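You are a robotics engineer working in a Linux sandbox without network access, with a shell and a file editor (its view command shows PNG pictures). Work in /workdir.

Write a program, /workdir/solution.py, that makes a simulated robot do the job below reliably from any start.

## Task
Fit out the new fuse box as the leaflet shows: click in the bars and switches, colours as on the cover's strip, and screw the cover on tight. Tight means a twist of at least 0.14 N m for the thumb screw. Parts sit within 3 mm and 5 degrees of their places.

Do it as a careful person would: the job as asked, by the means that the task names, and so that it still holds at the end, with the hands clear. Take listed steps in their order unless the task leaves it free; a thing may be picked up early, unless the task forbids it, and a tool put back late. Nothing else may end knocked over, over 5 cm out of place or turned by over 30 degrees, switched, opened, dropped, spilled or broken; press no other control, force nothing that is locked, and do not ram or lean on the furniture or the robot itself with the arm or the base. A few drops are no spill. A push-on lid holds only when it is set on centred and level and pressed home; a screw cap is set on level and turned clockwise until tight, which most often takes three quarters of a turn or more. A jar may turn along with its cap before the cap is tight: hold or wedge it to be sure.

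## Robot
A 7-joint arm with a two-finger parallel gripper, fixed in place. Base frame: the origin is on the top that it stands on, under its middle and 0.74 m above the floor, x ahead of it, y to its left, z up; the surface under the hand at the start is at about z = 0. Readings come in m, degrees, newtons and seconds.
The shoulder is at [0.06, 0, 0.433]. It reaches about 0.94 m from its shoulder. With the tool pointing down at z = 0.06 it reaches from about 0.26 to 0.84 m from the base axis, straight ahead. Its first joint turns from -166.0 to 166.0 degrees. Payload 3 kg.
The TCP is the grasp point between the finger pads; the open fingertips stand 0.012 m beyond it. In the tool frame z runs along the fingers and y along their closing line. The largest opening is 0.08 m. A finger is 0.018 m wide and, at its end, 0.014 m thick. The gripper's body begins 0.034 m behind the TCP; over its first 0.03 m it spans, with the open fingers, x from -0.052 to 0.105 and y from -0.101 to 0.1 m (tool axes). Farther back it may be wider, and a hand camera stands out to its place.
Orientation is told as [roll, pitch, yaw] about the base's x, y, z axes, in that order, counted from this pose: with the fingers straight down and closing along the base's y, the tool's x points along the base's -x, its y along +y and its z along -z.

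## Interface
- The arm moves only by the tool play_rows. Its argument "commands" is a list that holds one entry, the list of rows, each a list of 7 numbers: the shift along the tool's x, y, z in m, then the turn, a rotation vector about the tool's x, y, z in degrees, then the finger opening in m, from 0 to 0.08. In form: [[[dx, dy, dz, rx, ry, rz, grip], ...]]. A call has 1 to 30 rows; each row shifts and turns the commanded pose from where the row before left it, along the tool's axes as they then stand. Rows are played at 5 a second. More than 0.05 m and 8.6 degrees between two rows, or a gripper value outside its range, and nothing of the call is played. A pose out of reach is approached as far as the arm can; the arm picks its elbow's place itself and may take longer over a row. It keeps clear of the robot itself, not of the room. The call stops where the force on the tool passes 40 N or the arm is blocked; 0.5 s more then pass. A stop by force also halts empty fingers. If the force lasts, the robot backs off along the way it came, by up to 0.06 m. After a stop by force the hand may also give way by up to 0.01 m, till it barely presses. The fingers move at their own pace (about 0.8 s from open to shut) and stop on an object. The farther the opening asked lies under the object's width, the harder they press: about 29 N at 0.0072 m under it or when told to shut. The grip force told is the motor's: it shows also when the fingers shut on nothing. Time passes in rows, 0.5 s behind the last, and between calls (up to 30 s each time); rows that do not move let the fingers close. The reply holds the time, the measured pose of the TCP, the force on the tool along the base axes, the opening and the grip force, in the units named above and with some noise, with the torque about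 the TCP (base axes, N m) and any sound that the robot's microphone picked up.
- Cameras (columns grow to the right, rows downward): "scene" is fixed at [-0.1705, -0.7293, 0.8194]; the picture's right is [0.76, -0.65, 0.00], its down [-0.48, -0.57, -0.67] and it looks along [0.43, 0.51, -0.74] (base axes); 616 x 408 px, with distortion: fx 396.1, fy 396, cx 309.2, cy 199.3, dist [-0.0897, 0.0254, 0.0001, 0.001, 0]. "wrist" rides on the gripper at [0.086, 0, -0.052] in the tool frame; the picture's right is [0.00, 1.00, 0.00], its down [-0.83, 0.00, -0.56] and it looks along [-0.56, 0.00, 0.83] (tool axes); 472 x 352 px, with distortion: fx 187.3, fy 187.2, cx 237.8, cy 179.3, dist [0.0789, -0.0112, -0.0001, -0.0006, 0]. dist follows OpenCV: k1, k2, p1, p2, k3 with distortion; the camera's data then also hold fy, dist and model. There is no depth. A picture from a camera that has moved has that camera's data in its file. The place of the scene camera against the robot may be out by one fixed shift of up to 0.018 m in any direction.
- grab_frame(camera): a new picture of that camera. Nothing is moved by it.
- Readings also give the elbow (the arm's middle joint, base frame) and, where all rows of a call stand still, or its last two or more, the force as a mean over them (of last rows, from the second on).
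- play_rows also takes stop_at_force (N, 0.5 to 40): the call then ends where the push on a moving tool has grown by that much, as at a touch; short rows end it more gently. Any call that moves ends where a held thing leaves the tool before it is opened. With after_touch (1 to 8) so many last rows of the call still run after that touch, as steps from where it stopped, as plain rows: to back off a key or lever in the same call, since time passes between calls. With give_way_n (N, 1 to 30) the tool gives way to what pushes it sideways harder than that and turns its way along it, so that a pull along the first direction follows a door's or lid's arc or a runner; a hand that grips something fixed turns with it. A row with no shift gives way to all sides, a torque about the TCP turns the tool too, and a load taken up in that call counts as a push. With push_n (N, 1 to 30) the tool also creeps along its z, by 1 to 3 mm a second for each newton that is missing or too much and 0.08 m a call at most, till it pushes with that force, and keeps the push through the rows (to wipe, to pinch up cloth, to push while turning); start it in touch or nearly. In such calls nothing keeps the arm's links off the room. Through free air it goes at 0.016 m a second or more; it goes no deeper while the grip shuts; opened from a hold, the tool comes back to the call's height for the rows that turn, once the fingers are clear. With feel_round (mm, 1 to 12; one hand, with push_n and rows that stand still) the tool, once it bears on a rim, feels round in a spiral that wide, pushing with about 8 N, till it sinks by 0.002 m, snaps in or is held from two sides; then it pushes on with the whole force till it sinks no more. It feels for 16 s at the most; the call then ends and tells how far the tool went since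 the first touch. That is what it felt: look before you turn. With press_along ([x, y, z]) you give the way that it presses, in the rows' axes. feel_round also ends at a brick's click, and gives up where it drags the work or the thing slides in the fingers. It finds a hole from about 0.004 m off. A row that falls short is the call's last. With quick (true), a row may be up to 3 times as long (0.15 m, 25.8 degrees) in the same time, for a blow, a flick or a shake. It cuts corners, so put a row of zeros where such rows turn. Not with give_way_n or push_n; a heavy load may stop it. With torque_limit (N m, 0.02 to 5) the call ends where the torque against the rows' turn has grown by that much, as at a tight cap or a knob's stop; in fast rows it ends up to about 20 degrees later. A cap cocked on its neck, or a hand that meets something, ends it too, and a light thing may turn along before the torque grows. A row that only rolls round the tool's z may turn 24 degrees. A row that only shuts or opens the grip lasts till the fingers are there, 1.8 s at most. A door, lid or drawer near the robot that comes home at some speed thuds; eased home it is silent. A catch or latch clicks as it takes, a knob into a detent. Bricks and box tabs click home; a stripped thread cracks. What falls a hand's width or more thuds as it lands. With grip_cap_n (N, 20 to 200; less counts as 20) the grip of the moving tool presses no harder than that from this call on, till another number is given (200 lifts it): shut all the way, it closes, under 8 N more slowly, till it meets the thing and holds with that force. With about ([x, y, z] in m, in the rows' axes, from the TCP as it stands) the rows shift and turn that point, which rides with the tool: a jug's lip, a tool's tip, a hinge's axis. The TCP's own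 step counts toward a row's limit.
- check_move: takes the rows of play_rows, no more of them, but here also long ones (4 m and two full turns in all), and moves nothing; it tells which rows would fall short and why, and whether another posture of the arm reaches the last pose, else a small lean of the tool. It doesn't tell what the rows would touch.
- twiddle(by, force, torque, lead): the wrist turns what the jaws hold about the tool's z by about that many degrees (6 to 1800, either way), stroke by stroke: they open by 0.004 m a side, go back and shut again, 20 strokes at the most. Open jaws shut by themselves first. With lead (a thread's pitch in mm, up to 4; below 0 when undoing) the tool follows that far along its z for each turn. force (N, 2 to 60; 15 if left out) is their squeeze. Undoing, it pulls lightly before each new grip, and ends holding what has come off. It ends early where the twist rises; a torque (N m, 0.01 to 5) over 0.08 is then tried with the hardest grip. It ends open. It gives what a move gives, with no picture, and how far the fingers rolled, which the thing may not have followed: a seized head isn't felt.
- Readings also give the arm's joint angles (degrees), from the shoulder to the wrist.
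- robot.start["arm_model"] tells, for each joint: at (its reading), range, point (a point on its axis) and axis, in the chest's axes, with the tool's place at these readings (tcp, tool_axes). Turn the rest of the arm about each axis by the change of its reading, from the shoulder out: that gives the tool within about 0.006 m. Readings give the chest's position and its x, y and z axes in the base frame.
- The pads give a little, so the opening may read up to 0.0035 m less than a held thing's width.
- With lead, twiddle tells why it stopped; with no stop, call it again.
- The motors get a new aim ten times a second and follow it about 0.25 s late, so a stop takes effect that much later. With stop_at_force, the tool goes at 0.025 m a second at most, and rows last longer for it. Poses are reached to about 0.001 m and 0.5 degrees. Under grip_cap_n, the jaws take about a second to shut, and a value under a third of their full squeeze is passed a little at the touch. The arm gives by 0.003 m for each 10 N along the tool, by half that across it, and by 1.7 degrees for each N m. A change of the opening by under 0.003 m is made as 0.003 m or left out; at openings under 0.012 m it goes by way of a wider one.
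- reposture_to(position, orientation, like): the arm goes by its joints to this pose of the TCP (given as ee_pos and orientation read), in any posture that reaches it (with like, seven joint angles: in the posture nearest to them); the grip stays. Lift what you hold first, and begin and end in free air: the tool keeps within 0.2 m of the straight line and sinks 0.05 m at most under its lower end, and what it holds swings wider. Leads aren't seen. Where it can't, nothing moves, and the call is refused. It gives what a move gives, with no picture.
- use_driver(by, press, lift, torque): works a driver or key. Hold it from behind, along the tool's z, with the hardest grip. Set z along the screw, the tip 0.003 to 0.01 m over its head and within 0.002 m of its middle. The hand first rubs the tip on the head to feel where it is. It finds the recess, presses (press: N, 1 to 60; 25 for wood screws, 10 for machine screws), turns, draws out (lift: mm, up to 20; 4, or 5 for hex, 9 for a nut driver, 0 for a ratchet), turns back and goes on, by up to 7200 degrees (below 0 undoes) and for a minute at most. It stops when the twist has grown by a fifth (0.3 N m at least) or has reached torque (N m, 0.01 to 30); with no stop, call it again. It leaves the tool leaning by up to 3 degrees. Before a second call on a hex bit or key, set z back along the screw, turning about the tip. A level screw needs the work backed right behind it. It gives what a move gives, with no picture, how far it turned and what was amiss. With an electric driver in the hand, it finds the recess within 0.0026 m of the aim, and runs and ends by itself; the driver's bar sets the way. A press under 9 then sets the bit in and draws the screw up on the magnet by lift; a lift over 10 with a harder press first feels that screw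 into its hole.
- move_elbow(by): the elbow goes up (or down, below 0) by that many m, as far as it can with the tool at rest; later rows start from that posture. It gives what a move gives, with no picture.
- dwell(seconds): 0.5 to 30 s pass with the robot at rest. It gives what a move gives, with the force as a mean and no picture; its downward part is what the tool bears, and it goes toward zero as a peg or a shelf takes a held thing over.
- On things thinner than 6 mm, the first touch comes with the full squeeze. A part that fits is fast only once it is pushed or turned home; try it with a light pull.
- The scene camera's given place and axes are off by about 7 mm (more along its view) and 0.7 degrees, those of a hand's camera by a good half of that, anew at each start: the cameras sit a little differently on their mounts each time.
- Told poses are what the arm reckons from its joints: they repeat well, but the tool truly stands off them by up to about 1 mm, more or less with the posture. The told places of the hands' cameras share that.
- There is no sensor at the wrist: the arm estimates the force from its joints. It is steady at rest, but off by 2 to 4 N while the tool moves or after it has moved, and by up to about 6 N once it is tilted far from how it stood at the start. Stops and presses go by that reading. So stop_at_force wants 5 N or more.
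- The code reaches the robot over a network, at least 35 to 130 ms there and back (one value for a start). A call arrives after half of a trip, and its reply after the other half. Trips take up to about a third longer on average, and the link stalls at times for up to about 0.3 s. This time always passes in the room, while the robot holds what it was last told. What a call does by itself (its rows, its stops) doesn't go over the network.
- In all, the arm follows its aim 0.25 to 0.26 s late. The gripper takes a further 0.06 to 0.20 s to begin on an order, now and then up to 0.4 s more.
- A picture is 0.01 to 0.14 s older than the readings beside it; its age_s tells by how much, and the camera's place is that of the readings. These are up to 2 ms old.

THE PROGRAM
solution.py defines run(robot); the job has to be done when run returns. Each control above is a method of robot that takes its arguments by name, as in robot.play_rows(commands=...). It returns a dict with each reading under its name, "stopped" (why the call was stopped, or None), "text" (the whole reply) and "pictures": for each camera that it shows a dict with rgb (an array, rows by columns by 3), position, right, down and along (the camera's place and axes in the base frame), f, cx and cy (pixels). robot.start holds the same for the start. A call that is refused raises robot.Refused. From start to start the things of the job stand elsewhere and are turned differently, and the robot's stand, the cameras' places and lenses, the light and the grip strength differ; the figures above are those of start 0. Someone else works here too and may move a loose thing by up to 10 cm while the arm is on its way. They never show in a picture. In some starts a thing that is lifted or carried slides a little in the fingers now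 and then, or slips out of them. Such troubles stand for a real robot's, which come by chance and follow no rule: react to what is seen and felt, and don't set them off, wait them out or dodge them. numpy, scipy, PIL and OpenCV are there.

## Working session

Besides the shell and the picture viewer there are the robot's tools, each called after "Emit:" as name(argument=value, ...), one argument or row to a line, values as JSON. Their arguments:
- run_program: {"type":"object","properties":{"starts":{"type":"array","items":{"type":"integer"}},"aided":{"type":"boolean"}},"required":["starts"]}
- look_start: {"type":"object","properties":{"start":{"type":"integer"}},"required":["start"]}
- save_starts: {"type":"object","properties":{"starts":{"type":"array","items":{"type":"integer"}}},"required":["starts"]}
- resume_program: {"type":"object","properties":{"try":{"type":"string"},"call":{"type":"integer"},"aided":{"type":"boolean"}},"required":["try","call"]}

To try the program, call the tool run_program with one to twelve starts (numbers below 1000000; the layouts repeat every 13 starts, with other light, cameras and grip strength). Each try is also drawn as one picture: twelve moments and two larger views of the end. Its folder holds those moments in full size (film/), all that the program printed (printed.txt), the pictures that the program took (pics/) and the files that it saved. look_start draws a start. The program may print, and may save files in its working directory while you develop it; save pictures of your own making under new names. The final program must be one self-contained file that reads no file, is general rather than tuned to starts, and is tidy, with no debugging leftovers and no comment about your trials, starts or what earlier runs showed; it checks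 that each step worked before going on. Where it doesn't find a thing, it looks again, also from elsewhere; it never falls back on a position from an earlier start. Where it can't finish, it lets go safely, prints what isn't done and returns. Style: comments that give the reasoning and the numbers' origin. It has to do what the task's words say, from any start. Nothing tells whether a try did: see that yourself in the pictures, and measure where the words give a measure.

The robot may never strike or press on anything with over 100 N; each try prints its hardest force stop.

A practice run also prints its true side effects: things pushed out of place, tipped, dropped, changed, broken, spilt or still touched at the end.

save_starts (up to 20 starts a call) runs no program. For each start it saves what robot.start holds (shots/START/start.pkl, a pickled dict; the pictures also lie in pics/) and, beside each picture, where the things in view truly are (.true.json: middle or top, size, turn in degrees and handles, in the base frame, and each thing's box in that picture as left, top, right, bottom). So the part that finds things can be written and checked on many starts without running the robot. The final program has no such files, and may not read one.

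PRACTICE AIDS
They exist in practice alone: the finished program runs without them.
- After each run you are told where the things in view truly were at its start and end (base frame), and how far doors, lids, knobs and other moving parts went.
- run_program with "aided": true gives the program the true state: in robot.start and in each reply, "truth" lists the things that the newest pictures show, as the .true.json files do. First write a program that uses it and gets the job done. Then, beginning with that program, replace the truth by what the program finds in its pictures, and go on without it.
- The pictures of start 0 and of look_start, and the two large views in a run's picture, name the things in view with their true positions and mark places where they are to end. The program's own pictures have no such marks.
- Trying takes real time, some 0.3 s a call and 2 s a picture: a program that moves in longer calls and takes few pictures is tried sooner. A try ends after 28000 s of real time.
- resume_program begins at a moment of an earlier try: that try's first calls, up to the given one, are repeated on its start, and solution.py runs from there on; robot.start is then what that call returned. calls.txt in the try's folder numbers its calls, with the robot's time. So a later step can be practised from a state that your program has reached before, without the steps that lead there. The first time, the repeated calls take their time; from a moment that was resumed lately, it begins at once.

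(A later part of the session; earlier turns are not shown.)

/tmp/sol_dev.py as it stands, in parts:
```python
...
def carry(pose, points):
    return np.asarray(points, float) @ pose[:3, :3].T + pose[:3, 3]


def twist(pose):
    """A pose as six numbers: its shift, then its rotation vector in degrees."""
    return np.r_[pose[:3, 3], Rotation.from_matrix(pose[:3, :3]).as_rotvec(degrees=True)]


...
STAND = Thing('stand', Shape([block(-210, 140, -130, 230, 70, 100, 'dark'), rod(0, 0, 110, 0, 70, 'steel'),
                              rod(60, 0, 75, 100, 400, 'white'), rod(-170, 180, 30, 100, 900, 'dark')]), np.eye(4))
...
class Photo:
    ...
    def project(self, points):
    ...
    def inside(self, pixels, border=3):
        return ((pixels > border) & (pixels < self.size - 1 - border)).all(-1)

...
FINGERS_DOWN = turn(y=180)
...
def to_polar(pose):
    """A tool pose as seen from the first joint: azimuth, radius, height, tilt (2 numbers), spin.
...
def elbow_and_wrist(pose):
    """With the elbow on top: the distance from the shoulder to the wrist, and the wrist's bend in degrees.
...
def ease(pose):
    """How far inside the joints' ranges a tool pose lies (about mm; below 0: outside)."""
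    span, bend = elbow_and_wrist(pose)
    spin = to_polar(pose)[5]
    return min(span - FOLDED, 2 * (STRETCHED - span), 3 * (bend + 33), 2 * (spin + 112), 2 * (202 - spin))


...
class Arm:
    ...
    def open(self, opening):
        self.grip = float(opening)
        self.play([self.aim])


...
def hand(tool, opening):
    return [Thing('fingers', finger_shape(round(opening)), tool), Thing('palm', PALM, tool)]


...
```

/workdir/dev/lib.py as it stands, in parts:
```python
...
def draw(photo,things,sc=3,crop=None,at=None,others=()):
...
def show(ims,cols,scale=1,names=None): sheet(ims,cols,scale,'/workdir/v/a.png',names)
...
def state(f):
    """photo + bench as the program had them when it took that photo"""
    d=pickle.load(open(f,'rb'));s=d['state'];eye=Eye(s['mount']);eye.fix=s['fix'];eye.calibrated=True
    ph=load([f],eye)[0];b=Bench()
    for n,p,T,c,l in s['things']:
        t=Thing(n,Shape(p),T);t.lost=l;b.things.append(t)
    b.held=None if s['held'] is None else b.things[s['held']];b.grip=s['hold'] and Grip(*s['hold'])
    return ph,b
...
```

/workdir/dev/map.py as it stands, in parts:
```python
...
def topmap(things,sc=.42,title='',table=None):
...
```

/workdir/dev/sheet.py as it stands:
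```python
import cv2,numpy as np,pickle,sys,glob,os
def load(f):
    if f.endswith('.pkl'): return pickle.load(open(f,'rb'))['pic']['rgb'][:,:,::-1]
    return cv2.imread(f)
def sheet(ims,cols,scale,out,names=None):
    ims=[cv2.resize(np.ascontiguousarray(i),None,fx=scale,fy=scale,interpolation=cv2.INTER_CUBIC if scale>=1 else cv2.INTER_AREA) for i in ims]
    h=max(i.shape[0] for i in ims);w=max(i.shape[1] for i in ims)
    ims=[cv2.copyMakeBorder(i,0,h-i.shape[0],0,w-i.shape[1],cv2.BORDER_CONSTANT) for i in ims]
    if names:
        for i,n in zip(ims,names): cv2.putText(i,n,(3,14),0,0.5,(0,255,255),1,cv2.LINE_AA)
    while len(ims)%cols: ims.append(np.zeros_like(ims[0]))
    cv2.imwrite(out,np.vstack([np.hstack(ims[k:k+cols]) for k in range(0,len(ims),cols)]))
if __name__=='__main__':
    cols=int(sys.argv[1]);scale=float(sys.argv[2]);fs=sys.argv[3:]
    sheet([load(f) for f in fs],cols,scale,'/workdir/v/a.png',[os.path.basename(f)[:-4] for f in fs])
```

```bash
cd /workdir; cat src/c_vision.py; cat dev/lh dev/lib.py dev/map.py dev/ov.py; ls runs/ runs/027 | tail -40
```

```text
# ------------------------------------------------------------------ pictures

class Eye:
    """What all wrist pictures share: the camera's told mount and the correction found for it."""

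    def __init__(self, mount):
        self.mount, self.fix, self.calibrated = mount, np.eye(4), False


def camera_pose(picture):
    pose = shift(*np.array(picture['position']) * 1000)
    pose[:3, :3] = Rotation.from_matrix(np.array([picture[k] for k in ('right', 'down', 'along')]).T).as_matrix()
    return pose


class Photo:
    """A wrist picture, scaled so that white is about 1 in each colour."""

    def __init__(self, picture, eye, tcp, opening):
        # The camera's told place strays from the tool's by up to 1 mm with the posture. Moves count from
        # the tool's, so that is used, with the camera's axes, which are told more finely.
        self.eye, self.tool = eye, camera_pose(picture) @ inverse(eye.mount)
        self.tool[:3, 3] = tcp
        self.focal = np.array([picture['f'], picture.get('fy', picture['f'])])
        self.centre = np.array([picture['cx'], picture['cy']])
        self.lens = np.array(picture.get('dist', np.zeros(5)))[:4]
        # Drawn a little too large, the fingers also cover the blur round their outline.
        self.fingers = Thing('fingers', finger_shape(round(opening), 1.2), self.tool)
        rgb = np.asarray(picture['rgb'], np.float32)
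        self.size = np.array(rgb.shape[1::-1])
        # The fingers and the kit are white, so the brightest unclipped pixels give the light's colour.
        pixels = cv2.blur(rgb, (3, 3))[::2, ::2].reshape(-1, 3)
        darkest = np.where(pixels.max(1) < 250, pixels.min(1), 0)
        self.image = rgb / np.median(pixels[darkest >= np.percentile(darkest, 96)], 0).clip(1)

    @property
    def pose(self):
        return self.tool @ self.eye.mount @ self.eye.fix

    def project(self, points):
        local = carry(inverse(self.pose), points)
        x, y = (local[..., k] / np.maximum(local[..., 2], 1e-3) for k in (0, 1))
        r2 = np.minimum(x * x + y * y, 4)
        k1, k2, p1, p2 = self.lens
        radial = 1 + k1 * r2 + k2 * r2 * r2
        return self.centre + self.focal * np.stack([x * radial + 2 * p1 * x * y + p2 * (r2 + 2 * x * x),
                                                    y * radial + 2 * p2 * x * y + p1 * (r2 + 2 * y * y)], -1)

    def inside(self, pixels, border=3):
        return ((pixels > border) & (pixels < self.size - 1 - border)).all(-1)

    def free_of(self, things):
        """A mask of the pixels that neither the fingers nor these things cover."""
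        mask = np.ones(self.image.shape[:2], np.float32)
        for thing in (self.fingers, *things):
            for corners in thing.shape.corners:
                points = carry(thing.pose, corners)
                ahead = carry(inverse(self.pose), points)[:, 2] > 5
                if ahead.sum() > 2:
                    pixels = self.project(points[ahead]).clip(-3000, 3000)
                    cv2.fillConvexPoly(mask, cv2.convexHull(np.round(pixels).astype(np.int32)), 0)
        return mask

    def sample(self, pixels, image=None):
        pixels = pixels.astype(np.float32)
        return cv2.remap(self.image if image is None else image, pixels[..., 0], pixels[..., 1],
                         cv2.INTER_CUBIC, borderMode=cv2.BORDER_REPLICATE)


def hue(rgb):
    """Colours with their brightness taken out."""
    level = rgb.mean(-1, keepdims=True).clip(0)
    return (rgb - level) / (level + .12)


def render(origin, rays, things):
    """Distance, expected colour, surface normal and index of the thing (-1: the table) along each ray."""
    depth = origin[2] / np.maximum(-rays[:, 2], 1e-3) + 5
    colour, normal = np.tile(TONES['table'], (len(rays), 1)), np.tile((0., 0., 1.), (len(rays), 1))
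    which = np.full(len(rays), -1)
    for index, thing in enumerate(things):
        offset = thing.middle - origin
        close = np.nonzero(offset @ offset - np.maximum(rays @ offset, 0) ** 2 < thing.shape.radius ** 2 + 1)[0]
        if len(close):
            reach, plane = thing.shape.trace(carry(inverse(thing.pose), origin), rays[close] @ thing.pose[:3, :3])
            nearer = reach < depth[close]
            hit, plane = close[nearer], plane[nearer]
            depth[hit], which[hit] = reach[nearer], index
            normal[hit] = thing.shape.normals[plane] @ thing.pose[:3, :3].T
            # The light comes from above: sides show about 70 % as bright as tops.
            colour[hit] = thing.shape.tones[plane] * (.7 + .3 * normal[hit, 2:].clip(0))
    return depth, colour, normal, which


class Outline:
    """The edge points of a thing that a photo should show, and how the colour changes across each."""

    def __init__(self, photo, thing, others, spacing=3.0):
        self.photo, self.thing = photo, thing
        shape, origin = thing.shape, photo.pose[:3, 3]
        points, tangents = carry(thing.pose, shape.points), shape.tangents @ thing.pose[:3, :3].T
        pixels = photo.project(points)
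        stretch = np.linalg.norm(photo.project(points + tangents) - pixels, axis=1)
        stride = np.maximum(1, np.round(spacing / EDGE_STEP / np.maximum(stretch, .05)))
        keep = np.nonzero(photo.inside(pixels, 5) & (shape.ranks % stride == 0) & (stretch > .1))[0]
        points, tangents = points[keep], tangents[keep]
        reach = np.linalg.norm(points - origin, axis=1)
        rays = unit(points - origin)
        # One ray to the edge itself and one most of a pixel to either side of it.
        across = unit(np.cross(rays, tangents))
        aside = across * .7 / photo.focal[0]
        depth, colour, normal, which = (part.reshape(3, len(keep), *part.shape[1:]) for part in render(
            origin, unit(np.concatenate([rays, rays - aside, rays + aside])), [thing, photo.fingers, *others]))
        change = colour[2] - colour[1]
        plain = (abs(change).max(1) < .05) & ((normal[1] * normal[2]).sum(1) > .8) & (abs(depth[1] - depth[2]) < 4 + reach / 80)
        blocked = (depth[0] < reach - .8) | ((which != 0) & (depth < reach)).any(0) | (which == 1).any(0)
        good = ~plain & ~blocked & (which[1:] == 0).any(0)
        self.points, self.tangents = shape.points[keep[good]], shape.tangents[keep[good]]
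        # A shadow keeps the hue but can outweigh a small step in brightness.
        step = np.log(colour[2].mean(1) / colour[1].mean(1))[:, None]
        self.across, self.change = across[good], (hue(colour[2]) - hue(colour[1]) + .3 * (step - step.clip(-.35, .35)))[good]
        # Between like colours only shading marks an edge, and it may go either way.
        tones = colour / (.7 + .3 * normal[..., 2:].clip(0))
        self.strong = (np.linalg.norm([tones[2] - tones[1], change], axis=2).min(0) > .27 * tones[1:].mean((0, 2)) + .05)[good]

    def match(self, radius):
        """Look for each edge within radius pixels along its normal."""
        photo, pose = self.photo, self.thing.pose
        points = carry(pose, self.points)
        pixels = photo.project(points)
        along = unit(photo.project(points + self.tangents @ pose[:3, :3].T) - pixels)
        self.normals = along[:, ::-1] * (1, -1)
        self.normals *= np.sign(((photo.project(points + self.across) - pixels) * self.normals).sum(1))[:, None]
        steps = np.arange(-radius - 2.5, radius + 2.51, .5)
        line = pixels[:, None] + steps[:, None] * self.normals[:, None]
        profile = sum(photo.sample(line + k * along[:, None]) for k in (-1, 0, 1)) / 3
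        # The lens blurs light, not pixel values; squaring undoes the gamma that would shift each edge.
        level = profile.mean((1, 2), keepdims=True)
        light, hues = (profile ** 2).mean(2, keepdims=True) / (2 * level * (level + .3) + .01), hue(profile)
        # The camera blurs hue more than brightness, so hue is compared over three pixels, brightness over one.
        fine = light[:, 4:-2] - light[:, 2:-4]
        slope = fine + .5 * (hues[:, 6:] - hues[:, :-6])
        wanted = (slope * unit(self.change)[:, None]).sum(2)
        slope = np.where(self.strong[:, None], wanted + np.minimum(wanted, abs(fine[..., 0])), np.linalg.norm(slope, axis=2))
        before, peak, after, steps = slope[:, :-2], slope[:, 1:-1], slope[:, 2:], steps[4:-4]
        merit = np.where((peak >= before) & (peak > after), peak * np.exp(-.5 * (steps / (.6 * radius)) ** 2), -1)
        best = np.arange(len(points)), merit.argmax(1)
        before, peak, after = before[best], peak[best], after[best]
        self.offsets = steps[best[1]] + .25 * (before - after) / np.minimum(before - 2 * peak + after, -1e-6)
        self.found = (merit[best] > 0) & (peak > .03)
        self.weights = self.found * np.where(self.strong, 1, .4) * np.clip(peak / .15, 0, 1)
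        self.targets = pixels + self.offsets[:, None] * self.normals

    def equations(self):
        """Misses in pixels and their rates of change with the thing's and the camera's six motions."""
        photo, pose = self.photo, self.thing.pose
        points = carry(pose, self.points)
        pixels = photo.project(points)
        pull = np.stack([((photo.project(points + step) - pixels) * self.normals).sum(1) * 10
                         for step in np.eye(3) / 10], 1)
        rates = [np.c_[push, np.radians(np.cross(local, push))] for push, local in (
            (pull @ pose[:3, :3], self.points), (-pull @ photo.pose[:3, :3], carry(inverse(photo.pose), points)))]
        return ((pixels - self.targets) * self.normals).sum(1), *rates


# How far each of a thing's six motions (mm and degrees, in the base frame) is expected to be off.
ON_TABLE = (30, 30, .02, .02, .02, 15)


def fit(things, photos, others=(), slack=ON_TABLE, radii=(5, 3, 2, 2), calibrate=False, frame=np.eye(4)):
    """Move the things (and, to calibrate, the camera on its mount) until their edges lie on those in the photos.

    slack counts along the axes of frame. Returns for each thing the share of its clear edges
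    that was found within a pixel, and their number."""
    eye, count = photos[0].eye, len(things)
    homes = [thing.pose for thing in things]
    stiffness = np.r_[np.tile(1 / np.array(slack, float) ** 2, count), np.array([8., 8, 8, 1, 1, 1]) ** -2 if calibrate else [1e9] * 6]
    axes = [np.kron(np.eye(2), home[:3, :3].T @ frame[:3, :3]) for home in homes]
    start, state = eye.fix, np.zeros(6 * count + 6)
    for index, radius in enumerate(radii):
        if index in (0, len(radii) // 2):
            outlines = [(k, Outline(photo, thing, [t for t in (*things, *others) if t is not thing]))
                        for k, thing in enumerate(things) for photo in photos
                        if photo.inside(photo.project(carry(thing.pose, thing.shape.points[::20]))).any()]
            outlines = [(k, outline) for k, outline in outlines if len(outline.points)]
        for _, outline in outlines:
            outline.match(radius)
        for _ in range(3):
            matrix, vector = np.diag(stiffness), stiffness * state
            for k, outline in outlines:
                miss, own, camera = outline.equations()
                rates = np.c_[own @ axes[k], camera]
                # Neighbouring points err alike, so each counts as good to about a pixel only.
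                weights = outline.weights / (1 + (miss / max(.4, radius / 4)) ** 2)
                slots = np.r_[6 * k:6 * k + 6, 6 * count:6 * count + 6]
                matrix[np.ix_(slots, slots)] += rates.T @ (rates * weights[:, None])
                vector[slots] += rates.T @ (miss * weights)
            state -= np.linalg.solve(matrix, vector)
            for k, thing in enumerate(things):
                thing.pose = homes[k] @ untwist(axes[k] @ state[6 * k:6 * k + 6])
            if calibrate:
                eye.fix = start @ untwist(state[-6:])
    hits, totals = np.zeros(count), np.zeros(count)
    for k, outline in outlines:
        outline.match(2)
        hits[k] += (outline.strong & outline.found & (abs(outline.offsets) < 1)).sum()
        totals[k] += outline.strong.sum()
    return hits / np.maximum(totals, 1), totals


def shade(rgb):
    """Colours as brightness and two hue numbers, weighted so that a shadow changes them little."""
    level = rgb.mean(-1).clip(0) + .15
    return np.stack([.4 * np.log(level), (rgb[..., 0] - rgb[..., 1]) / level, (rgb[..., 1] - rgb[..., 2]) / level], -1)


def affinity(rgb, tone):
    """1 for the tone, 0 for the table's colour and for others as far from it."""
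    wanted = shade(np.array(TONES[tone]) * .9)
    return (1.2 - np.linalg.norm(shade(rgb) - wanted, axis=-1)
            / np.linalg.norm(shade(np.array(TONES['table']) * .9) - wanted)).clip(0, 1)


def colours_of(thing, tone, photos, others):
    """The colours that each photo shows where the thing should have this tone."""
    steps = np.arange(-thing.shape.radius, thing.shape.radius, max(1.5, thing.shape.radius / 30))
    found = []
    for photo in photos:
        origin = photo.pose[:3, 3]
        right = unit(np.cross(thing.middle - origin, photo.pose[:3, 1]))
        points = thing.middle + steps[:, None, None] * unit(np.cross(thing.middle - origin, right)) + steps[:, None] * right
        pixels = photo.project(points)
        inside = photo.inside(pixels)
        if inside.any():
            _, colour, _, which = render(origin, unit(points[inside] - origin), [thing, photo.fingers, *others])
            chosen = (which == 0) & (abs(unit(colour) - unit(np.array(TONES[tone]))).max(1) < 1e-4)
            if chosen.sum() > 8:
                found.append(photo.sample(pixels)[inside][chosen])
    return found


def hue_cost(samples, tone):
    """How badly the colours seen fit a tone. Glare adds white, so the most colourful view counts."""
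    def tint(rgb):
        return np.stack([rgb[..., 0] - rgb[..., 1], rgb[..., 1] - rgb[..., 2]], -1) / (rgb.mean(-1, keepdims=True) + .2)
    seen = max((tint(colours).mean(0) for colours in samples), key=np.linalg.norm, default=np.zeros(2))
    strength = min(np.linalg.norm(seen) / .25, 1)
    if tone == 'black':
        return strength
    return (1 - strength) * .7 + min(strength * np.linalg.norm(unit(seen) - unit(tint(np.array(TONES[tone])))), 1.2)


def square_grid(centre, count, cell, z):
    steps = np.arange(-count, count + 1) * cell
    x, y = np.meshgrid(centre[0] + steps, centre[1] + steps)
    return np.stack([x, y, np.full_like(x, z)], -1)


def traits(rgb, tone):
    """Three numbers for each pixel: how like the tone it is, and the direction of any edge through it.

    Directions are doubled, so an edge reads the same whichever side the shadow darkens."""
    rgb = np.float32(rgb)
    across, down = (cv2.Sobel(shade(cv2.GaussianBlur(rgb, (0, 0), .6)) * np.float32((1.6, 1, 1)), -1, *order, scale=1 / 8) for order in ((1, 0), (0, 1)))
    xx, yy, xy = ((a * b).sum(-1) for a, b in ((across, across), (down, down), (across, down)))
    strength = xx + yy + .05 ** 2
    return cv2.GaussianBlur(np.float32(np.stack([.6 * affinity(rgb, tone), (xx - yy) / strength, 2 * xy / strength], -1)), (0, 0), 1)


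class Finder:
    """Looks for a model at every turn about z: photos are laid flat at its height and correlated with it as drawn."""

    def __init__(self, model, photos, others):
        self.model, self.tone = model, model.shape.tone
        # Standing upright, the kit's parts look nearly the same after half a turn.
        self.yaws = range(0, 180 if model.pose[2, 2] > .99 else 360, 10)
        points = carry(model.pose, model.shape.points)
        self.level = min(.75 * points[:, 2].max(), 52) if points[:, 2].max() < 150 else 0
        self.extent = np.linalg.norm(points[points[:, 2] < 100, :2], axis=1).max() + 20
        self.cell = float(np.clip(self.extent / 22, 3, 9))
        self.layers = [(photo, photo.free_of(others), cv2.GaussianBlur(photo.image, (0, 0), self.cell / 6))
                       for photo in photos]

    def peaks(self, centre, reach):
        """Scores and poses of the best matches within reach of centre."""
        half, span = math.ceil(self.extent / self.cell) + 2, math.ceil(reach / self.cell)
        grid, patch = (square_grid(centre, count, self.cell, self.level) for count in (half + span, half))
        views = []
        for photo, mask, image in self.layers:
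            pixels = photo.project(grid)
            free = cv2.erode(np.float32(photo.sample(pixels, mask) * photo.inside(pixels) > .5), np.ones((3, 3)))
            origin = photo.pose[:3, 3]
            steepness = -unit(grid[half + span, half + span] - origin)[2]
            if free.mean() * steepness > .08:
                views.append((free.mean() * steepness ** 2, origin, free, free[..., None] * traits(photo.sample(pixels, image), self.tone)))
        views = sorted(views, key=lambda view: -view[0])[:3]
        # A tile without the tone, or without edges, holds nothing.
        if not any(((seen[..., 0] > .2) & (np.hypot(seen[..., 1], seen[..., 2]) > .3))[half // 2:-half // 2, half // 2:-half // 2].sum() > 15
                   for *_, seen in views):
            return []

        def slide(image, kernel):
            return cv2.matchTemplate(image, kernel, cv2.TM_CCORR)

        best, best_yaw = np.zeros((2, 2 * span + 1, 2 * span + 1))
        for yaw in self.yaws:
            thing = self.model.at(upright(*centre[:2], yaw) @ self.model.pose)
            joint = seen_spread = drawn_spread = whole = 0
            for _, origin, free, seen in views:
                _, colour, _, which = render(origin, unit(patch - origin).reshape(-1, 3), [thing])
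                drawn = traits(colour.reshape(patch.shape) * .9, self.tone)
                # Only a band along the model's edges counts; its plain faces may bear print.
                rim = np.minimum(*(cv2.dilate(np.float32(part), np.ones((5, 5))) for part in (
                    (which == 0).reshape(patch.shape[:2]), np.hypot(drawn[..., 1], drawn[..., 2]) > .1)))
                drawn[..., 0] -= (drawn[..., 0] * rim).sum() / max(rim.sum(), 1)
                drawn *= rim[..., None]
                count, power = slide(free, rim) + 1e-3, (drawn * drawn).sum(-1)
                total = slide(seen[..., 0].copy(), rim)
                joint += slide(seen, drawn) - total * slide(free, drawn[..., 0].copy()) / count
                seen_spread += slide((seen * seen).sum(-1), rim) - total * total / count + .02 * count
                drawn_spread += slide(free, power)
                whole = max(whole, power.sum())
            # The added share of one whole view keeps a glimpse of a corner from scoring high.
            score = joint / np.sqrt(seen_spread.clip(1e-3) * (drawn_spread.clip(0) + .3 * whole + 1e-3))
            best_yaw[score > best] = yaw
            best = np.maximum(best, score)
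        rows, columns = np.nonzero((best == cv2.dilate(best, np.ones((5, 5)))) & (best > .25))
        return [(best[r, c], upright(*grid[r + half, c + half, :2], best_yaw[r, c]) @ self.model.pose)
                for r, c in zip(rows, columns)]

    def search(self, centre, reach):
        """The same over a wide area, tile by tile, since the view of a thing changes with its place."""
        tile = min(reach, 1.4 * self.extent)
        steps = np.arange(-round(reach / tile / 2 - .01), round(reach / tile / 2 - .01) + 1) * 2 * tile
        found = [peak for x in steps for y in steps if math.hypot(x, y) < reach + tile
                 for peak in self.peaks((centre[0] + x, centre[1] + y), tile)]
        return sorted(found, key=lambda peak: -peak[0])


#!/bin/bash
# lh RUN from to [width]: compact slice
/workdir/dev/lg $1 400 | awk -v a=$2 -v b=$3 '$1>=a && $1<=b' | grep -v "refresh box [TN].*moved \[-\?0[ .][-0-9. ]*\]\|> {'push_n'.*w [0-9.]* $\|push_home\|^ *[0-9]* [a-z ]*@\|refresh .* True.*moved \[-\?[012][ .]" | sed -E 's/hold (True|False) \[([0-9.]+),[^]]*\]/hold \1 \2/; s/orientation.*torque: \[[^]]*\]//; s/\(([0-9.]+), [0-9]+\)/\1/g; s/\[(fingers|box)@.*//; s/([0-9])\.[0-9]([], ])/\1\2/g' | uniq -f1 | cut -c1-${4:-170}
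"""offline helpers: exec the sources, load saved photos and truth"""
import glob,pickle,json,sys,time,os
_src=''.join(open(f).read() for f in sorted(glob.glob('/workdir/src/[a-z]_*.py')))
open('/tmp/sol_dev.py','w').write(_src)
exec(compile(_src,'/tmp/sol_dev.py','exec'))
np.set_printoptions(precision=2,suppress=True,linewidth=170)
MOUNT=np.eye(4);MOUNT[:3,:3]=Rotation.from_matrix(np.array([[0,1,0],[-.827,0,-.5622],[-.5622,0,.827]]).T).as_matrix();MOUNT[:3,3]=86.5,0,-52
def load(files,eye=None):
    out=[]
    for f in files:
        d=pickle.load(open(f,'rb'))
        if 'pose' not in d:
            d['pose']=shift(*np.array(d['ee'])*1000);d['pose'][:3,:3]=Rotation.from_euler('xyz',d['ori'],degrees=True).as_matrix();d['pose']=d['pose']@FINGERS_DOWN;d['width']*=1000
        if eye is None: eye=Eye(inverse(d['pose'])@camera_pose(d['pic']))
        p=Photo(d['pic'],eye,d['pose'][:3,3],d['width']);p.name=f.split('/')[-1][:-4];p.d=d;out.append(p)
    return out
def truth(n):
    out=[]
    for t in json.load(open(f'/workdir/shots/{n%13}/pics/000_scene.true.json'))['things']:
        T=upright(t['centre'][0]*1000,t['centre'][1]*1000,t['yaw']);nm=t['name']
        if nm=='back box': out.append(Thing('box',box_shape(),T))
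        elif nm=='front cover': out.append(Thing('cover',cover_shape(),T))
        elif nm=='busbar': out.append(Thing(nm,busbar_shape(),T))
        elif nm.endswith(' bar'): out.append(Thing(nm,bar_shape(BAR_SEATS[nm][3]),T))
        elif nm=='thumb screw':
            if not any(o.name==RACK for o in out): out+= [Thing(RACK,rack_shape(),T@shift(25)),Thing(SCREW,screw_shape(),T@shift(0,0,8)),Thing(SCREW,screw_shape(),T@shift(50,0,8))]
        elif nm=='screw rack': pass
        else:
            c={'mains':'red','trip':'purple'}.get(nm.split()[0],nm.split()[0])
            out.append(MODELS[WIDE if c in('red','purple') else NARROW].at(T));out[-1].colour=c
    return out
def draw(photo,things,sc=3,crop=None,at=None,others=()):
    im=cv2.resize(np.ascontiguousarray((photo.image[:,:,::-1]*215).clip(0,255).astype(np.uint8)),None,fx=sc,fy=sc,interpolation=cv2.INTER_CUBIC)
    for t in things:
        o=Outline(photo,t,[x for x in (*things,*others) if x is not t],spacing=2)
        if not len(o.points): continue
        o.match(2);uv=photo.project(carry(t.pose,o.points))
        for q,s,f,off in zip((uv+.5)*sc-.5,o.strong,o.found,o.offsets):
            cv2.circle(im,(int(q[0]*8),int(q[1]*8)),7,((0,255,0) if f and abs(off)<1 else (0,0,255)) if s else (255,200,0),-1,cv2.LINE_AA,3)
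    if crop:
        c=photo.project(things[0].middle if at is None else np.array(at,float))*sc; im=cv2.getRectSubPix(im,(crop,crop) if np.isscalar(crop) else crop,(float(c[0]),float(c[1])))
    return im
from sheet import sheet
def show(ims,cols,scale=1,names=None): sheet(ims,cols,scale,'/workdir/v/a.png',names)
def pv(T): return np.r_[T[:3,3],yaw_of(T)].round(2)
def edge_report(thing,photos,others=(),least=12,thr=.25):
    sh=thing.shape;eid=np.cumsum(np.r_[0,np.diff(sh.ranks)!=1]);key={tuple(p.round(3))+tuple(t.round(2)):e for p,t,e in zip(sh.points,sh.tangents,eid)}
    rows={};bias=[]
    for ph in photos:
        o=Outline(ph,thing,others,spacing=2)
        if not len(o.points): continue
        o.match(3);m,a,_=o.equations()
        for i in np.nonzero(o.weights>.15)[0]:
            rows.setdefault(key[tuple(o.points[i].round(3))+tuple(o.tangents[i].round(2))],[]).append((*a[i,:3],m[i],o.strong[i]))
            if o.strong[i]: bias.append(m[i]*np.sign(o.change[i].sum()))
    print('bias toward dark px',np.median(bias).round(3))
    for e,r in rows.items():
        r=np.array(r)
        if len(r)<least: continue
        d=np.zeros(3)
        for _ in range(8):
            w=1/(1+((r[:,3]+r[:,:3]@d)/.3)**2);d=-np.linalg.solve(r[:,:3].T@(r[:,:3]*w[:,None])+np.eye(3)*.3,r[:,:3].T@(w*r[:,3]))
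        P=sh.points[eid==e]
        if np.linalg.norm(d)>thr: print(P.mean(0),'t',sh.tangents[eid==e][0].round(0),'n',len(r),'S' if r[:,4].mean()>.5 else '-','move',d,'fit',w.mean().round(2))
def state(f):
    """photo + bench as the program had them when it took that photo"""
    d=pickle.load(open(f,'rb'));s=d['state'];eye=Eye(s['mount']);eye.fix=s['fix'];eye.calibrated=True
    ph=load([f],eye)[0];b=Bench()
    for n,p,T,c,l in s['things']:
        t=Thing(n,Shape(p),T);t.lost=l;b.things.append(t)
    b.held=None if s['held'] is None else b.things[s['held']];b.grip=s['hold'] and Grip(*s['hold'])
    return ph,b
def shapefit(build,par,obs,sig=1.0,radii=(4,3,3,2,2,2)):
    """obs: [thing, photos, others, slack(6, own axes)]; par: dict"""
    names=list(par);p0=np.array([par[k] for k in names],float);p=p0.copy();n=len(p);homes=[o[0].pose for o in obs];st=np.zeros((len(obs),6))
    for rad in radii:
        sh=build(**dict(zip(names,p)));D=[]
        for k in range(n):
            q=p.copy();q[k]+=1e-4;s2=build(**dict(zip(names,q)))
            if len(s2.points)!=len(sh.points): q[k]-=2e-4;s2=build(**dict(zip(names,q)))
            D.append((s2.points-sh.points)/(q[k]-p[k]))
        D=np.stack(D,-1);key={tuple(a.round(4))+tuple(t.round(2)):i for i,(a,t) in enumerate(zip(sh.points,sh.tangents))}
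        rows=[];W=[];M=[];hit=[]
        for j,(t,phs,oth,slack) in enumerate(obs):
            t.shape=sh;h=[]
            for ph in phs:
                o=Outline(ph,t,oth,spacing=2)
                if not len(o.points): continue
                o.match(rad);m,a,_=o.equations();idx=[key[tuple(a_.round(4))+tuple(t_.round(2))] for a_,t_ in zip(o.points,o.tangents)]
                R=np.zeros((len(m),n+6*len(obs)));R[:,:n]=np.einsum('ij,ijk->ik',a[:,:3],D[idx]);R[:,n+6*j:n+6*j+6]=a
                rows.append(R);W.append(o.weights);M.append(m);h+=list((o.found&(abs(o.offsets)<1))[o.strong])
            hit.append(np.mean(h) if h else 0)
        R=np.concatenate(rows);W=np.concatenate(W);M=np.concatenate(M);K=np.r_[np.full(n,1/sig**2),np.concatenate([1/np.array(o[3],float)**2 for o in obs])];x0=np.r_[p-p0,st.ravel()];d=np.zeros(len(K))
        for _ in range(5):
            w=W/(1+((M+R@d)/max(.4,rad/4))**2);A=R.T@(R*w[:,None])+np.diag(K);d=-np.linalg.solve(A,R.T@(w*M)+K*x0)
        p+=d[:n];st+=d[n:].reshape(-1,6)
        for o,hm,s in zip(obs,homes,st): o[0].pose=hm@untwist(s)
    sd=np.sqrt(np.diag(np.linalg.inv(A)));shapefit.p=p
    print(' '.join(f'{k}={v:.2f}({s:.2f})' for k,v,s in zip(names,p,sd)));print('hit',np.round(hit,2));return st
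def sstate(f):
    s=pickle.load(open(f,'rb'));tb=Table.__new__(Table);tb.grid,tb.mask=s['table'];b=Bench()
    for n,p,T,c,l in s['things']:
        t=Thing(n,Shape(p),T);t.lost=l;t.colours=c;b.things.append(t)
    return b,tb
import lib;from lib import *
def topmap(things,sc=.42,title='',table=None):
    W=int(1100*sc);H=int(1500*sc)
    im=np.full((W,H,3),90,np.uint8)
    def px(p): return np.c_[(800-p[:,1])*sc,(950-p[:,0])*sc]
    if table is not None:
        for q in px(table.grid[table.mask>0]): cv2.circle(im,(int(q[0]),int(q[1])),2,(50,70,110),-1)
    items=[(carry(t.pose,c),t,p[3]) for t in things for c,p in zip(t.shape.corners,t.shape.prisms)]
    for pts,t,tone in sorted(items,key=lambda i:i[0][:,2].max()):
        if tone=='paint' and hasattr(t,'colour'): tone=t.colour
        h=cv2.convexHull(np.round(px(pts)*8).astype(np.int32));cv2.fillConvexPoly(im,h,tuple(int(255*c) for c in TONES[tone][::-1]),cv2.LINE_AA,3)
    for r in (220,785): cv2.circle(im,(int(800*sc),int(890*sc)),int(r*sc),(0,255,255),1,cv2.LINE_AA)
    cv2.putText(im,title,(3,14),0,0.5,(0,255,255),1,cv2.LINE_AA)
    return im
if __name__=='__main__':
    show([topmap([STAND]+truth(n),.33,str(n)) for n in (0,1,2,3,4,5,6,7,8,9,10,11)],3)
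"""ov.py RUN call call ... : overlays of the program's belief on its photos"""
from lib import *
run=glob.glob(f'/workdir/runs/{sys.argv[1]}*')[0];ims=[];nm=[]
for c in sys.argv[2:]:
    raw=c.endswith('r');c=int(c.rstrip('r'))
    f=min(glob.glob(run+'/p0*.pkl')+glob.glob(run+'/p1*.pkl'),key=lambda f:abs(int(f[-8:-4])-c));ph,b=state(f)
    th=[t for t in b.things if not t.lost and t.name!='leaflet' and ph.inside(ph.project(carry(t.pose,t.shape.points[::20]))).any()]
    ims.append(draw(ph,[] if raw else th,sc=2 if len(sys.argv)<5 else 1.4));nm.append(f[-8:-4])
show(ims,2,1,nm)
015_start12
015_start2
016_start2
017_start12
018_start12
019_start12
020_start12
021_start13
021_start14
021_start15
021_start25
022_start15
022_start25
023_start15
024_start15
025_start26
025_start27
025_start28
025_start29
025_start30
025_start31
025_start32
025_start33
025_start34
025_start35
025_start36
025_start37
026_start2
027_start38
027_start39
027_start40
027_start41
027_start42
027_start43
027_start44
027_start45
027_start46
027_start47
027_start48
027_start49ls: cannot access 'runs/027': No such file or directory
```

```bash
cd /workdir; dev/lh 027_start49 125 215 200 | head -90
```

```text
 127 make_way busbar@[437 -69 0 0 0 -74] [317 197 17 0 0 -95 ] 
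 127 set_aside busbar@[437 -69 0 0 0 -74] [317 197 17 0 0 -95 ] 
 130 untwist [46, -12, -48, 151, -32, 38, -81] -> [3, -8, -4, 152, -18, 34, -91]
 131 untwist [3, -8, -4, 152, -18, 34, -91] -> [-10, -8, 10, 153, -14, 33, -94]
 136 > {'saf': 9} [422 -16 28] F [0, -0, -0] w 14 
 137 grip [-55 -0 28 -15 0 179] w 1 q [-4, 39, -5, 138, -103, 5, -11]
 137 put_down busbar@[497 230 0 0 0 -95 ]
 138 > {} [421 -16 142] F [-0, -0, 0] w 0 STOP the held thing left the tool; the commanded pose is now the measured one 
 138 TROUBLE the busbar is not in the fingers
 139 find_again busbar@[437 -69 114 0 -0 -74 ]
 141 untwist [-15, 6, 12, 152, -32, 20, -79] -> [14, 6, -17, 153, -24, 18, -85]
 143 untwist [14, 7, -22, 152, 7, 21, -5] -> [-9, 6, -0, 152, -0, 20, 0]
 146 place_box
 146 make_way busbar@[438 -58 0 0 0 103] [317 196 17 0 0 -95 ] 
 146 set_aside busbar@[438 -58 0 0 0 103] [317 196 17 0 0 -95 ] 
 149 untwist [13, 7, -14, 152, -37, 21, 111] -> [35, 8, -35, 152, -30, 19, 106]
 154 > {'saf': 9} [425 -6 27 ] F [-0, -0, 0] w 14 
 155 grip [54 0 26 23 0 178] w 1 q [33, 44, -24, 151, -7, -12, 99]
 155 put_down busbar@[498 301 0 0 0 -95 ]
 156 > {} [425 -5 141] F [0, 0, -0] w 0 STOP the held thing left the tool; the commanded pose is now the measured one 
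 156 TROUBLE the busbar is not in the fingers
 157 find_again busbar@[438 -58 114 0 -0 103]
 159 untwist [62, 12, -58, 153, -12, 17, 93] -> [43, 8, -42, 153, -27, 19, 104]
 160 untwist [43, 8, -42, 153, -27, 19, 104] -> [36, 8, -35, 152, -30, 20, 106]
 162 untwist [9, 7, -16, 152, 5, 20, -4] -> [-6, 6, -2, 152, 0, 20, -0]
 170 place_box
 170 make_way busbar@[436 -31 6 80 -48 -48] [318 196 17 0 0 -95] 
 170 set_aside busbar@[436 -31 6 80 -48 -48] [318 196 17 0 0 -95] 
 177 > {'saf': 9} [408 -5 18] F [0, 0, 0] w 37 
 178 TROUBLE the busbar is not in the fingers
 179 find_again busbar@[436 -31 6 80 -48 -48]
 181 untwist [-21, 7, 19, 150, 4, 24, -123] -> [-8, 7, 7, 150, 8, 24, -126]
 200 place_box
 200 make_way busbar@[163 265 6 24 -113 -113] [317 197 17 0 0 -95 ] 
 200 set_aside busbar@[163 265 6 24 -113 -113] [317 197 17 0 0 -95 ] 
 200 TROUBLE there is no way to move the busbar to a free spot
 201 place_box
 201 make_way busbar@[163 265 6 24 -113 -113] [317 197 17 0 0 -95 ] 
 201 set_aside busbar@[163 265 6 24 -113 -113] [317 197 17 0 0 -95 ] 
 201 TROUBLE there is no way to move the busbar to a free spot
 202 place_box
 202 make_way busbar@[163 265 6 24 -113 -113] [317 197 17 0 0 -95 ] 
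 202 set_aside busbar@[163 265 6 24 -113 -113] [317 197 17 0 0 -95 ] 
 202 TROUBLE there is no way to move the busbar to a free spot
 203 place_box
 203 make_way busbar@[163 265 6 24 -113 -113] [317 197 17 0 0 -95 ] 
 203 set_aside busbar@[163 265 6 24 -113 -113] [317 197 17 0 0 -95 ] 
 203 TROUBLE there is no way to move the busbar to a free spot
 204 place_box
 204 make_way busbar@[163 265 6 24 -113 -113] [317 197 17 0 0 -95 ] 
 204 set_aside busbar@[163 265 6 24 -113 -113] [317 197 17 0 0 -95 ] 
 204 TROUBLE there is no way to move the busbar to a free spot
 205 END photos 36 cpu 228 clock 424.3
```

```bash
cd /workdir; grep -n "TROUBLE\|=== step" runs/027_start45/log.txt | head -50
```

```text
1:   0  === step 0 clock 0.0 cpu 0
52:  82  === step 1 clock 181.8 cpu 161
60:  95  === step 2 clock 201.6 cpu 161
72: 106      TROUBLE the wide switch is not in the fingers
83: 119      TROUBLE the fingers met something on the way down to the wide switch
91: 123      TROUBLE the wide switch is not as it seemed
156: 220  === step 3 clock 417.4 cpu 206
193: 262  === step 4 clock 485.1 cpu 208
212: 285  === step 5 clock 519.5 cpu 208
236: 311  === step 6 clock 559.9 cpu 210
260: 337  === step 7 clock 598.0 cpu 212
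283: 363  === step 8 clock 635.9 cpu 214
305: 388  === step 9 clock 670.2 cpu 217
327: 413  === step 10 clock 705.5 cpu 220
352: 441  === step 11 clock 751.3 cpu 226
375: 467  === step 12 clock 795.0 cpu 232
398: 493  === step 13 clock 837.1 cpu 237
420: 519  === step 14 clock 881.6 cpu 243
429: 529    TROUBLE the breaker is not in the fingers
461: 563      TROUBLE the fingers met something on the way down to the breaker
471: 569      TROUBLE the fingers met something on the way down to the breaker
481: 575      TROUBLE the fingers met something on the way down to the breaker
491: 581      TROUBLE the fingers met something on the way down to the breaker
501: 587      TROUBLE the fingers met something on the way down to the breaker
511: 593      TROUBLE the fingers met something on the way down to the breaker
```

```bash
cd /workdir; dev/lh 027_start45 519 572 200 | head -60; dev/lg 027_start49 250 | awk '$1>=177 && $1<=200' | head -60
```

```text
 519 === step 14 clock 881 cpu 243
 520 fit_switch [orange,1,-81.00]
 527 > {'saf': 9} [460 -432 58] F [0, 0, 1] w 60 
 528 grip [-2 0 58 0 -0 0] w 44 q [-54, 46, 5, 112, -11, 21, 34]
 528 bring [-81 0 30 0 0 0 ] -2 23
 529 > {} [460 -432 173] F [0, 1, 0] w 0 STOP the held thing left the tool; the commanded pose is now the measured one 
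 529 TROUBLE the breaker is not in the fingers
 530 find_again breaker@[460 -434 114 0 0 -73]
 535 fit_switch [orange,1,-81.00]
 535 NO REACH
 535 make_way breaker@[476 -436 8 -58 -75 -58] [287 -236 30 0 0 -92]
 535 set_aside breaker@[476 -436 8 -58 -75 -58] [287 -236 30 0 0 -92] []
 538 untwist [-68, 31, 26, 115, -22, 38, -42] -> [-39, 28, -2, 116, 2, 35, -58]
 541 refresh thumb screw True [0.84] moved [-3 -0 0 0 0 0]
 543 > {'saf': 9} [502 -406 17] F [0, 2, 0] w 58 
 544 grip [8 33 22 69 69 69] w 43 q [-41, 53, -1, 106, 2, 20, -58]
 544 put_down breaker@[433 -439 8 -120 -13 -120]
 547 untwist [-29, 38, -19, 110, 21, 34, 13] -> [-48, 36, -1, 111, 1, 32, 27]
 550 hold True 0 [8 32 22 69 69 69]
 552 > {'saf': 9} [462 -467 17] F [0, 1, 3] w 43 
 555 fit_switch [orange,1,-81.00]
 555 NO REACH
 555 make_way breaker@[433 -439 8 -120 -13 -120] [287 -236 30 0 0 -92]
 555 set_aside breaker@[433 -439 8 -120 -13 -120] [287 -236 30 0 0 -92] []
 558 untwist [-34, 52, -0, 82, -31, 81, -32] -> [-24, 53, -13, 82, -21, 78, -37]
 563 > {'saf': 9} [496 -426 75] F [-0, 1, -0] w 57 STOP the arm was blocked; the commanded pose is now the measured one 
 563 TROUBLE the fingers met something on the way down to the breaker
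 564 fit_switch [orange,1,-81.00]
 564 NO REACH
 564 make_way breaker@[433 -440 8 -120 -13 -120] [286 -237 30 0 0 -92]
 564 set_aside breaker@[433 -440 8 -120 -13 -120] [286 -237 30 0 0 -92] []
 569 > {'saf': 9} [496 -426 52] F [-1, 0, -0] w 57 STOP the arm was blocked; the commanded pose is now the measured one 
 569 TROUBLE the fingers met something on the way down to the breaker
 570 fit_switch [orange,1,-81.00]
 570 NO REACH
 570 make_way breaker@[433 -440 8 -120 -13 -120] [286 -237 30 0 0 -92]
 570 set_aside breaker@[433 -440 8 -120 -13 -120] [286 -237 30 0 0 -92] []
 177 > {'saf': 9} [408.9 -5.2 18.1] F [0.5, 0.2, 0.8] w 37.1 
 178 TROUBLE the busbar is not in the fingers
 179 find_again busbar@[436 -31.4 6 80.2 -48.4 -48.4]
 181 untwist [-21.4, 7.5, 19.3, 150.9, 4.2, 24.7, -123.8] -> [-8.5, 7.2, 7.1, 150.9, 8.0, 24.7, -126.6]
 200 found busbar@[163.3 265 6 24.7 -113.7 -113.7]
 200 place_box
 200 make_way busbar@[163.3 265 6 24.7 -113.7 -113.7] [317.2 197.4 17.6 0 0 -95 ] [box@[290.2 16 0 0 0 -95 ],box@[310 69.5 0 0 0 -95 ],box@[329.8 123 0 0 0 -95 ]]
 200 set_aside busbar@[163.3 265 6 24.7 -113.7 -113.7] [317.2 197.4 17.6 0 0 -95 ] [box@[290.2 16 0 0 0 -95 ],box@[310 69.5 0 0 0 -95 ],box@[329.8 123 0 0 0 -95 ]]
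 200 TROUBLE there is no way to move the busbar to a free spot
```

```bash
cd /workdir; ls runs/027_start49 runs/027_start49/film | head -80; cd dev; python ov.py 027_start49 176 183 145 169
```

```text
runs/027_start49:
calls.txt
film
film.png
log.txt
p0003.pkl
p0005.pkl
p0007.pkl
p0009.pkl
p0011.pkl
p0013.pkl
p0015.pkl
p0017.pkl
p0019.pkl
p0026.pkl
p0032.pkl
p0037.pkl
p0043.pkl
p0049.pkl
p0055.pkl
p0060.pkl
p0065.pkl
p0071.pkl
p0077.pkl
p0082.pkl
p0088.pkl
p0094.pkl
p0101.pkl
p0107.pkl
p0114.pkl
p0127.pkl
p0134.pkl
p0146.pkl
p0152.pkl
p0165.pkl
p0170.pkl
p0175.pkl
p0185.pkl
p0190.pkl
p0195.pkl
p0200.pkl
pics
printed.txt
s00.pkl
s01.pkl
s02.pkl
solution.py

runs/027_start49/film:
00_0s.png
01_46s.png
02_61s.png
03_81s.png
04_132s.png
05_160s.png
06_180s.png
07_216s.png
08_258s.png
09_313s.png
10_358s.png
11_424s.png
```

View /workdir/v/a.png

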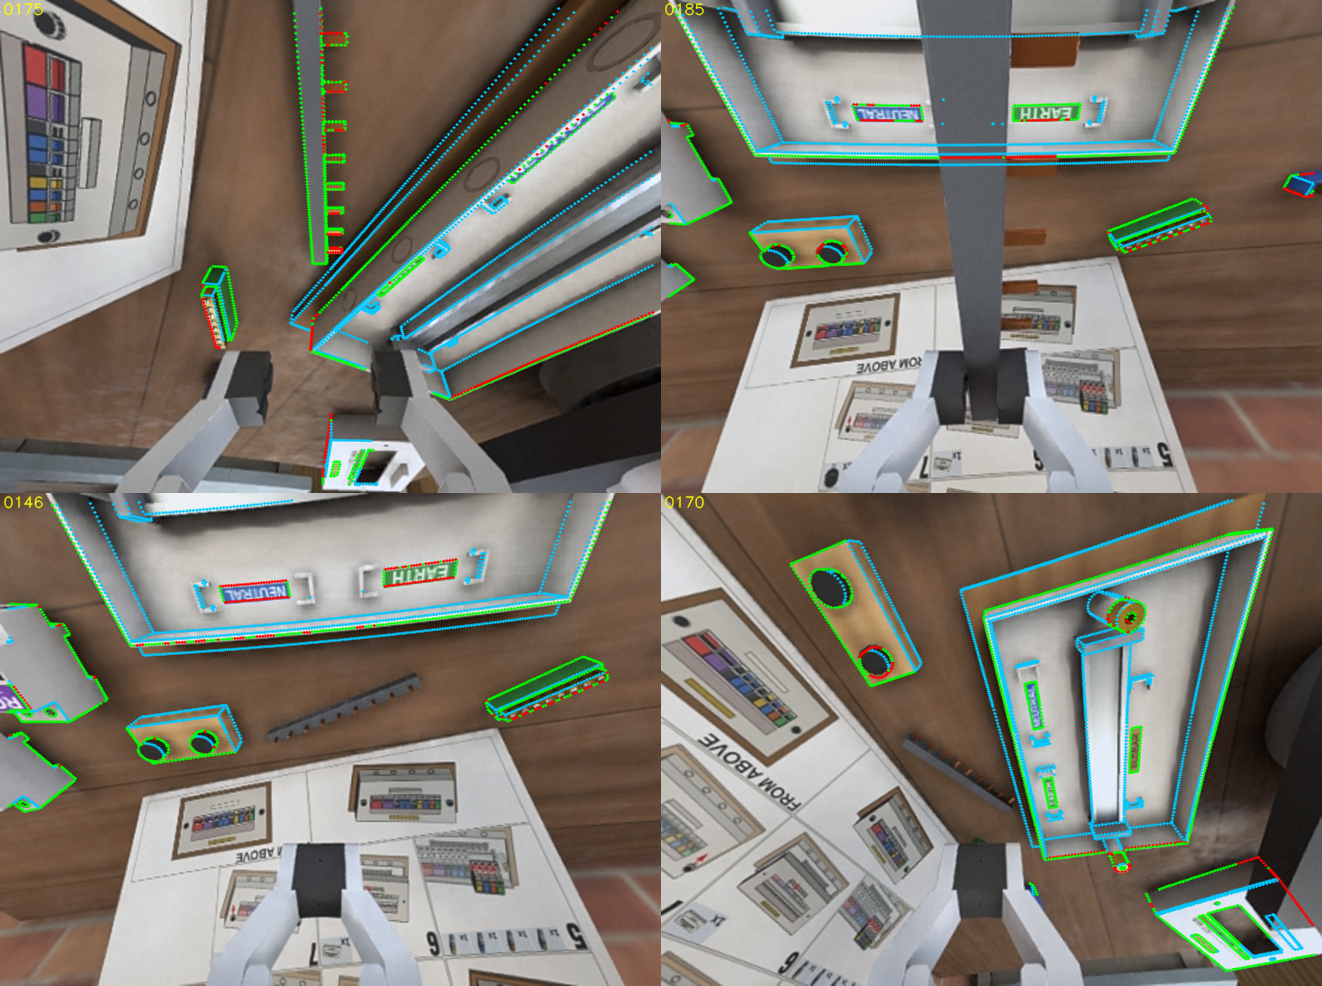

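```bash
cd /workdir; sed -n '558,566p' runs/027_start45/calls.txt | cut -c1-300; cd dev; cat > t40.py <<'E'
from lib import *
from map import topmap
run='/workdir/runs/027_start45/'
for c in (562,568):
    f=min(glob.glob(run+'/p0*.pkl'),key=lambda f:abs(int(f[-8:-4])-c));ph,b=state(f)
    print(f,twist(ph.tool@FINGERS_DOWN),to_polar(ph.tool),ease(ph.tool),elbow_and_wrist(ph.tool))
im=topmap([STAND]+b.things+hand(ph.tool,58),.6,'45')
th=[t for t in b.things if not t.lost and t.name!='leaflet' and ph.inside(ph.project(carry(t.pose,t.shape.points[::20]))).any()]
show([im,draw(ph,th,sc=1.8)],2)
E
python t40.py; ls ../runs/027_start45/film
```

```text
558 947.0 s reposture_to
559 947.1 s check_move
560 948.3 s play_rows
561 948.3 s grab_frame
562 952.3 s play_rows
563 956.0 s play_rows
564 957.2 s play_rows
565 957.3 s check_move
566 958.9 s play_rows
/workdir/runs/027_start45/p0561.pkl [ 496.3  -426.1   129.9    -4.54   44.92   11.65] [-44.32 609.85 129.9  -37.46  25.04  56.61] 147.44137551938297 (636.2793122403085, 74.19529654715774)
/workdir/runs/027_start45/p0567.pkl [ 496.4  -426.8   129.8    -4.92   44.64   11.51] [-44.36 610.41 129.8  -37.48  24.61  56.5 ] 149.47957095175707 (635.2602145241215, 73.6292633588538)
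00_0s.png
01_56s.png
02_83s.png
03_149s.png
04_196s.png
05_260s.png
06_332s.png
07_415s.png
08_517s.png
09_676s.png
10_834s.png
11_1017s.png
```

View /workdir/v/a.png

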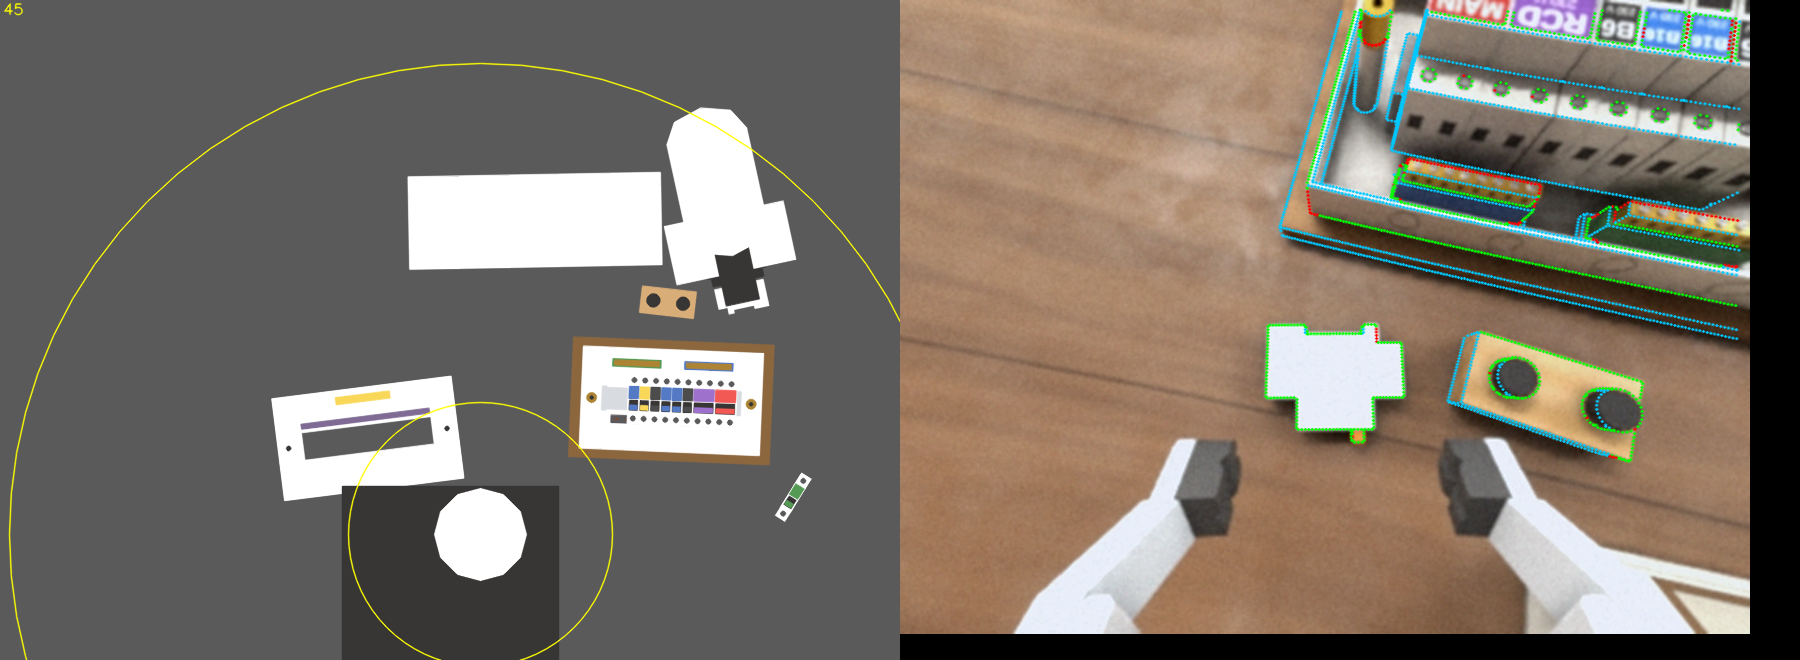

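```bash
cd /workdir; dev/lg 027_start45 260 | awk '$1>=556' | grep "STOP\|SHORT\|CHECK" | head; cat runs/027_start45/printed.txt | head -20; python -c "
from PIL import Image
im=Image.open('runs/027_start45/film/11_1017s.png');print(im.size)"
```

```text
 563 > {'saf': 9} [496.3 -426.3 75.1] F [-0.8, 1.2, -0.9] w 57.6 STOP the arm was blocked; the commanded pose is now the measured one 
 569 > {'saf': 9} [496.4 -426.7 52.4] F [-1.3, 0.4, -0.5] w 57.6 STOP the arm was blocked; the commanded pose is now the measured one 
 575 > {'saf': 9} [496.5 -426.5 44.8] F [-0.1, 1.1, -1.1] w 57.6 STOP the arm was blocked; the commanded pose is now the measured one 
 581 > {'saf': 9} [493.8 -426.8 34.3] F [0.1, 0.9, -0.3] w 57.6 STOP the arm was blocked; the commanded pose is now the measured one 
 587 > {'saf': 9} [495.6 -426.6 33.5] F [1.9, 2.7, -0.6] w 57.6 STOP the arm was blocked; the commanded pose is now the measured one 
 593 > {'saf': 9} [496.4 -426.2 32.9] F [1.3, 2.9, -0.3] w 57.6 STOP the arm was blocked; the commanded pose is now the measured one 
Not done: the orange switch and all after it, because the fingers met something on the way down to the breaker.
(640, 400)
```

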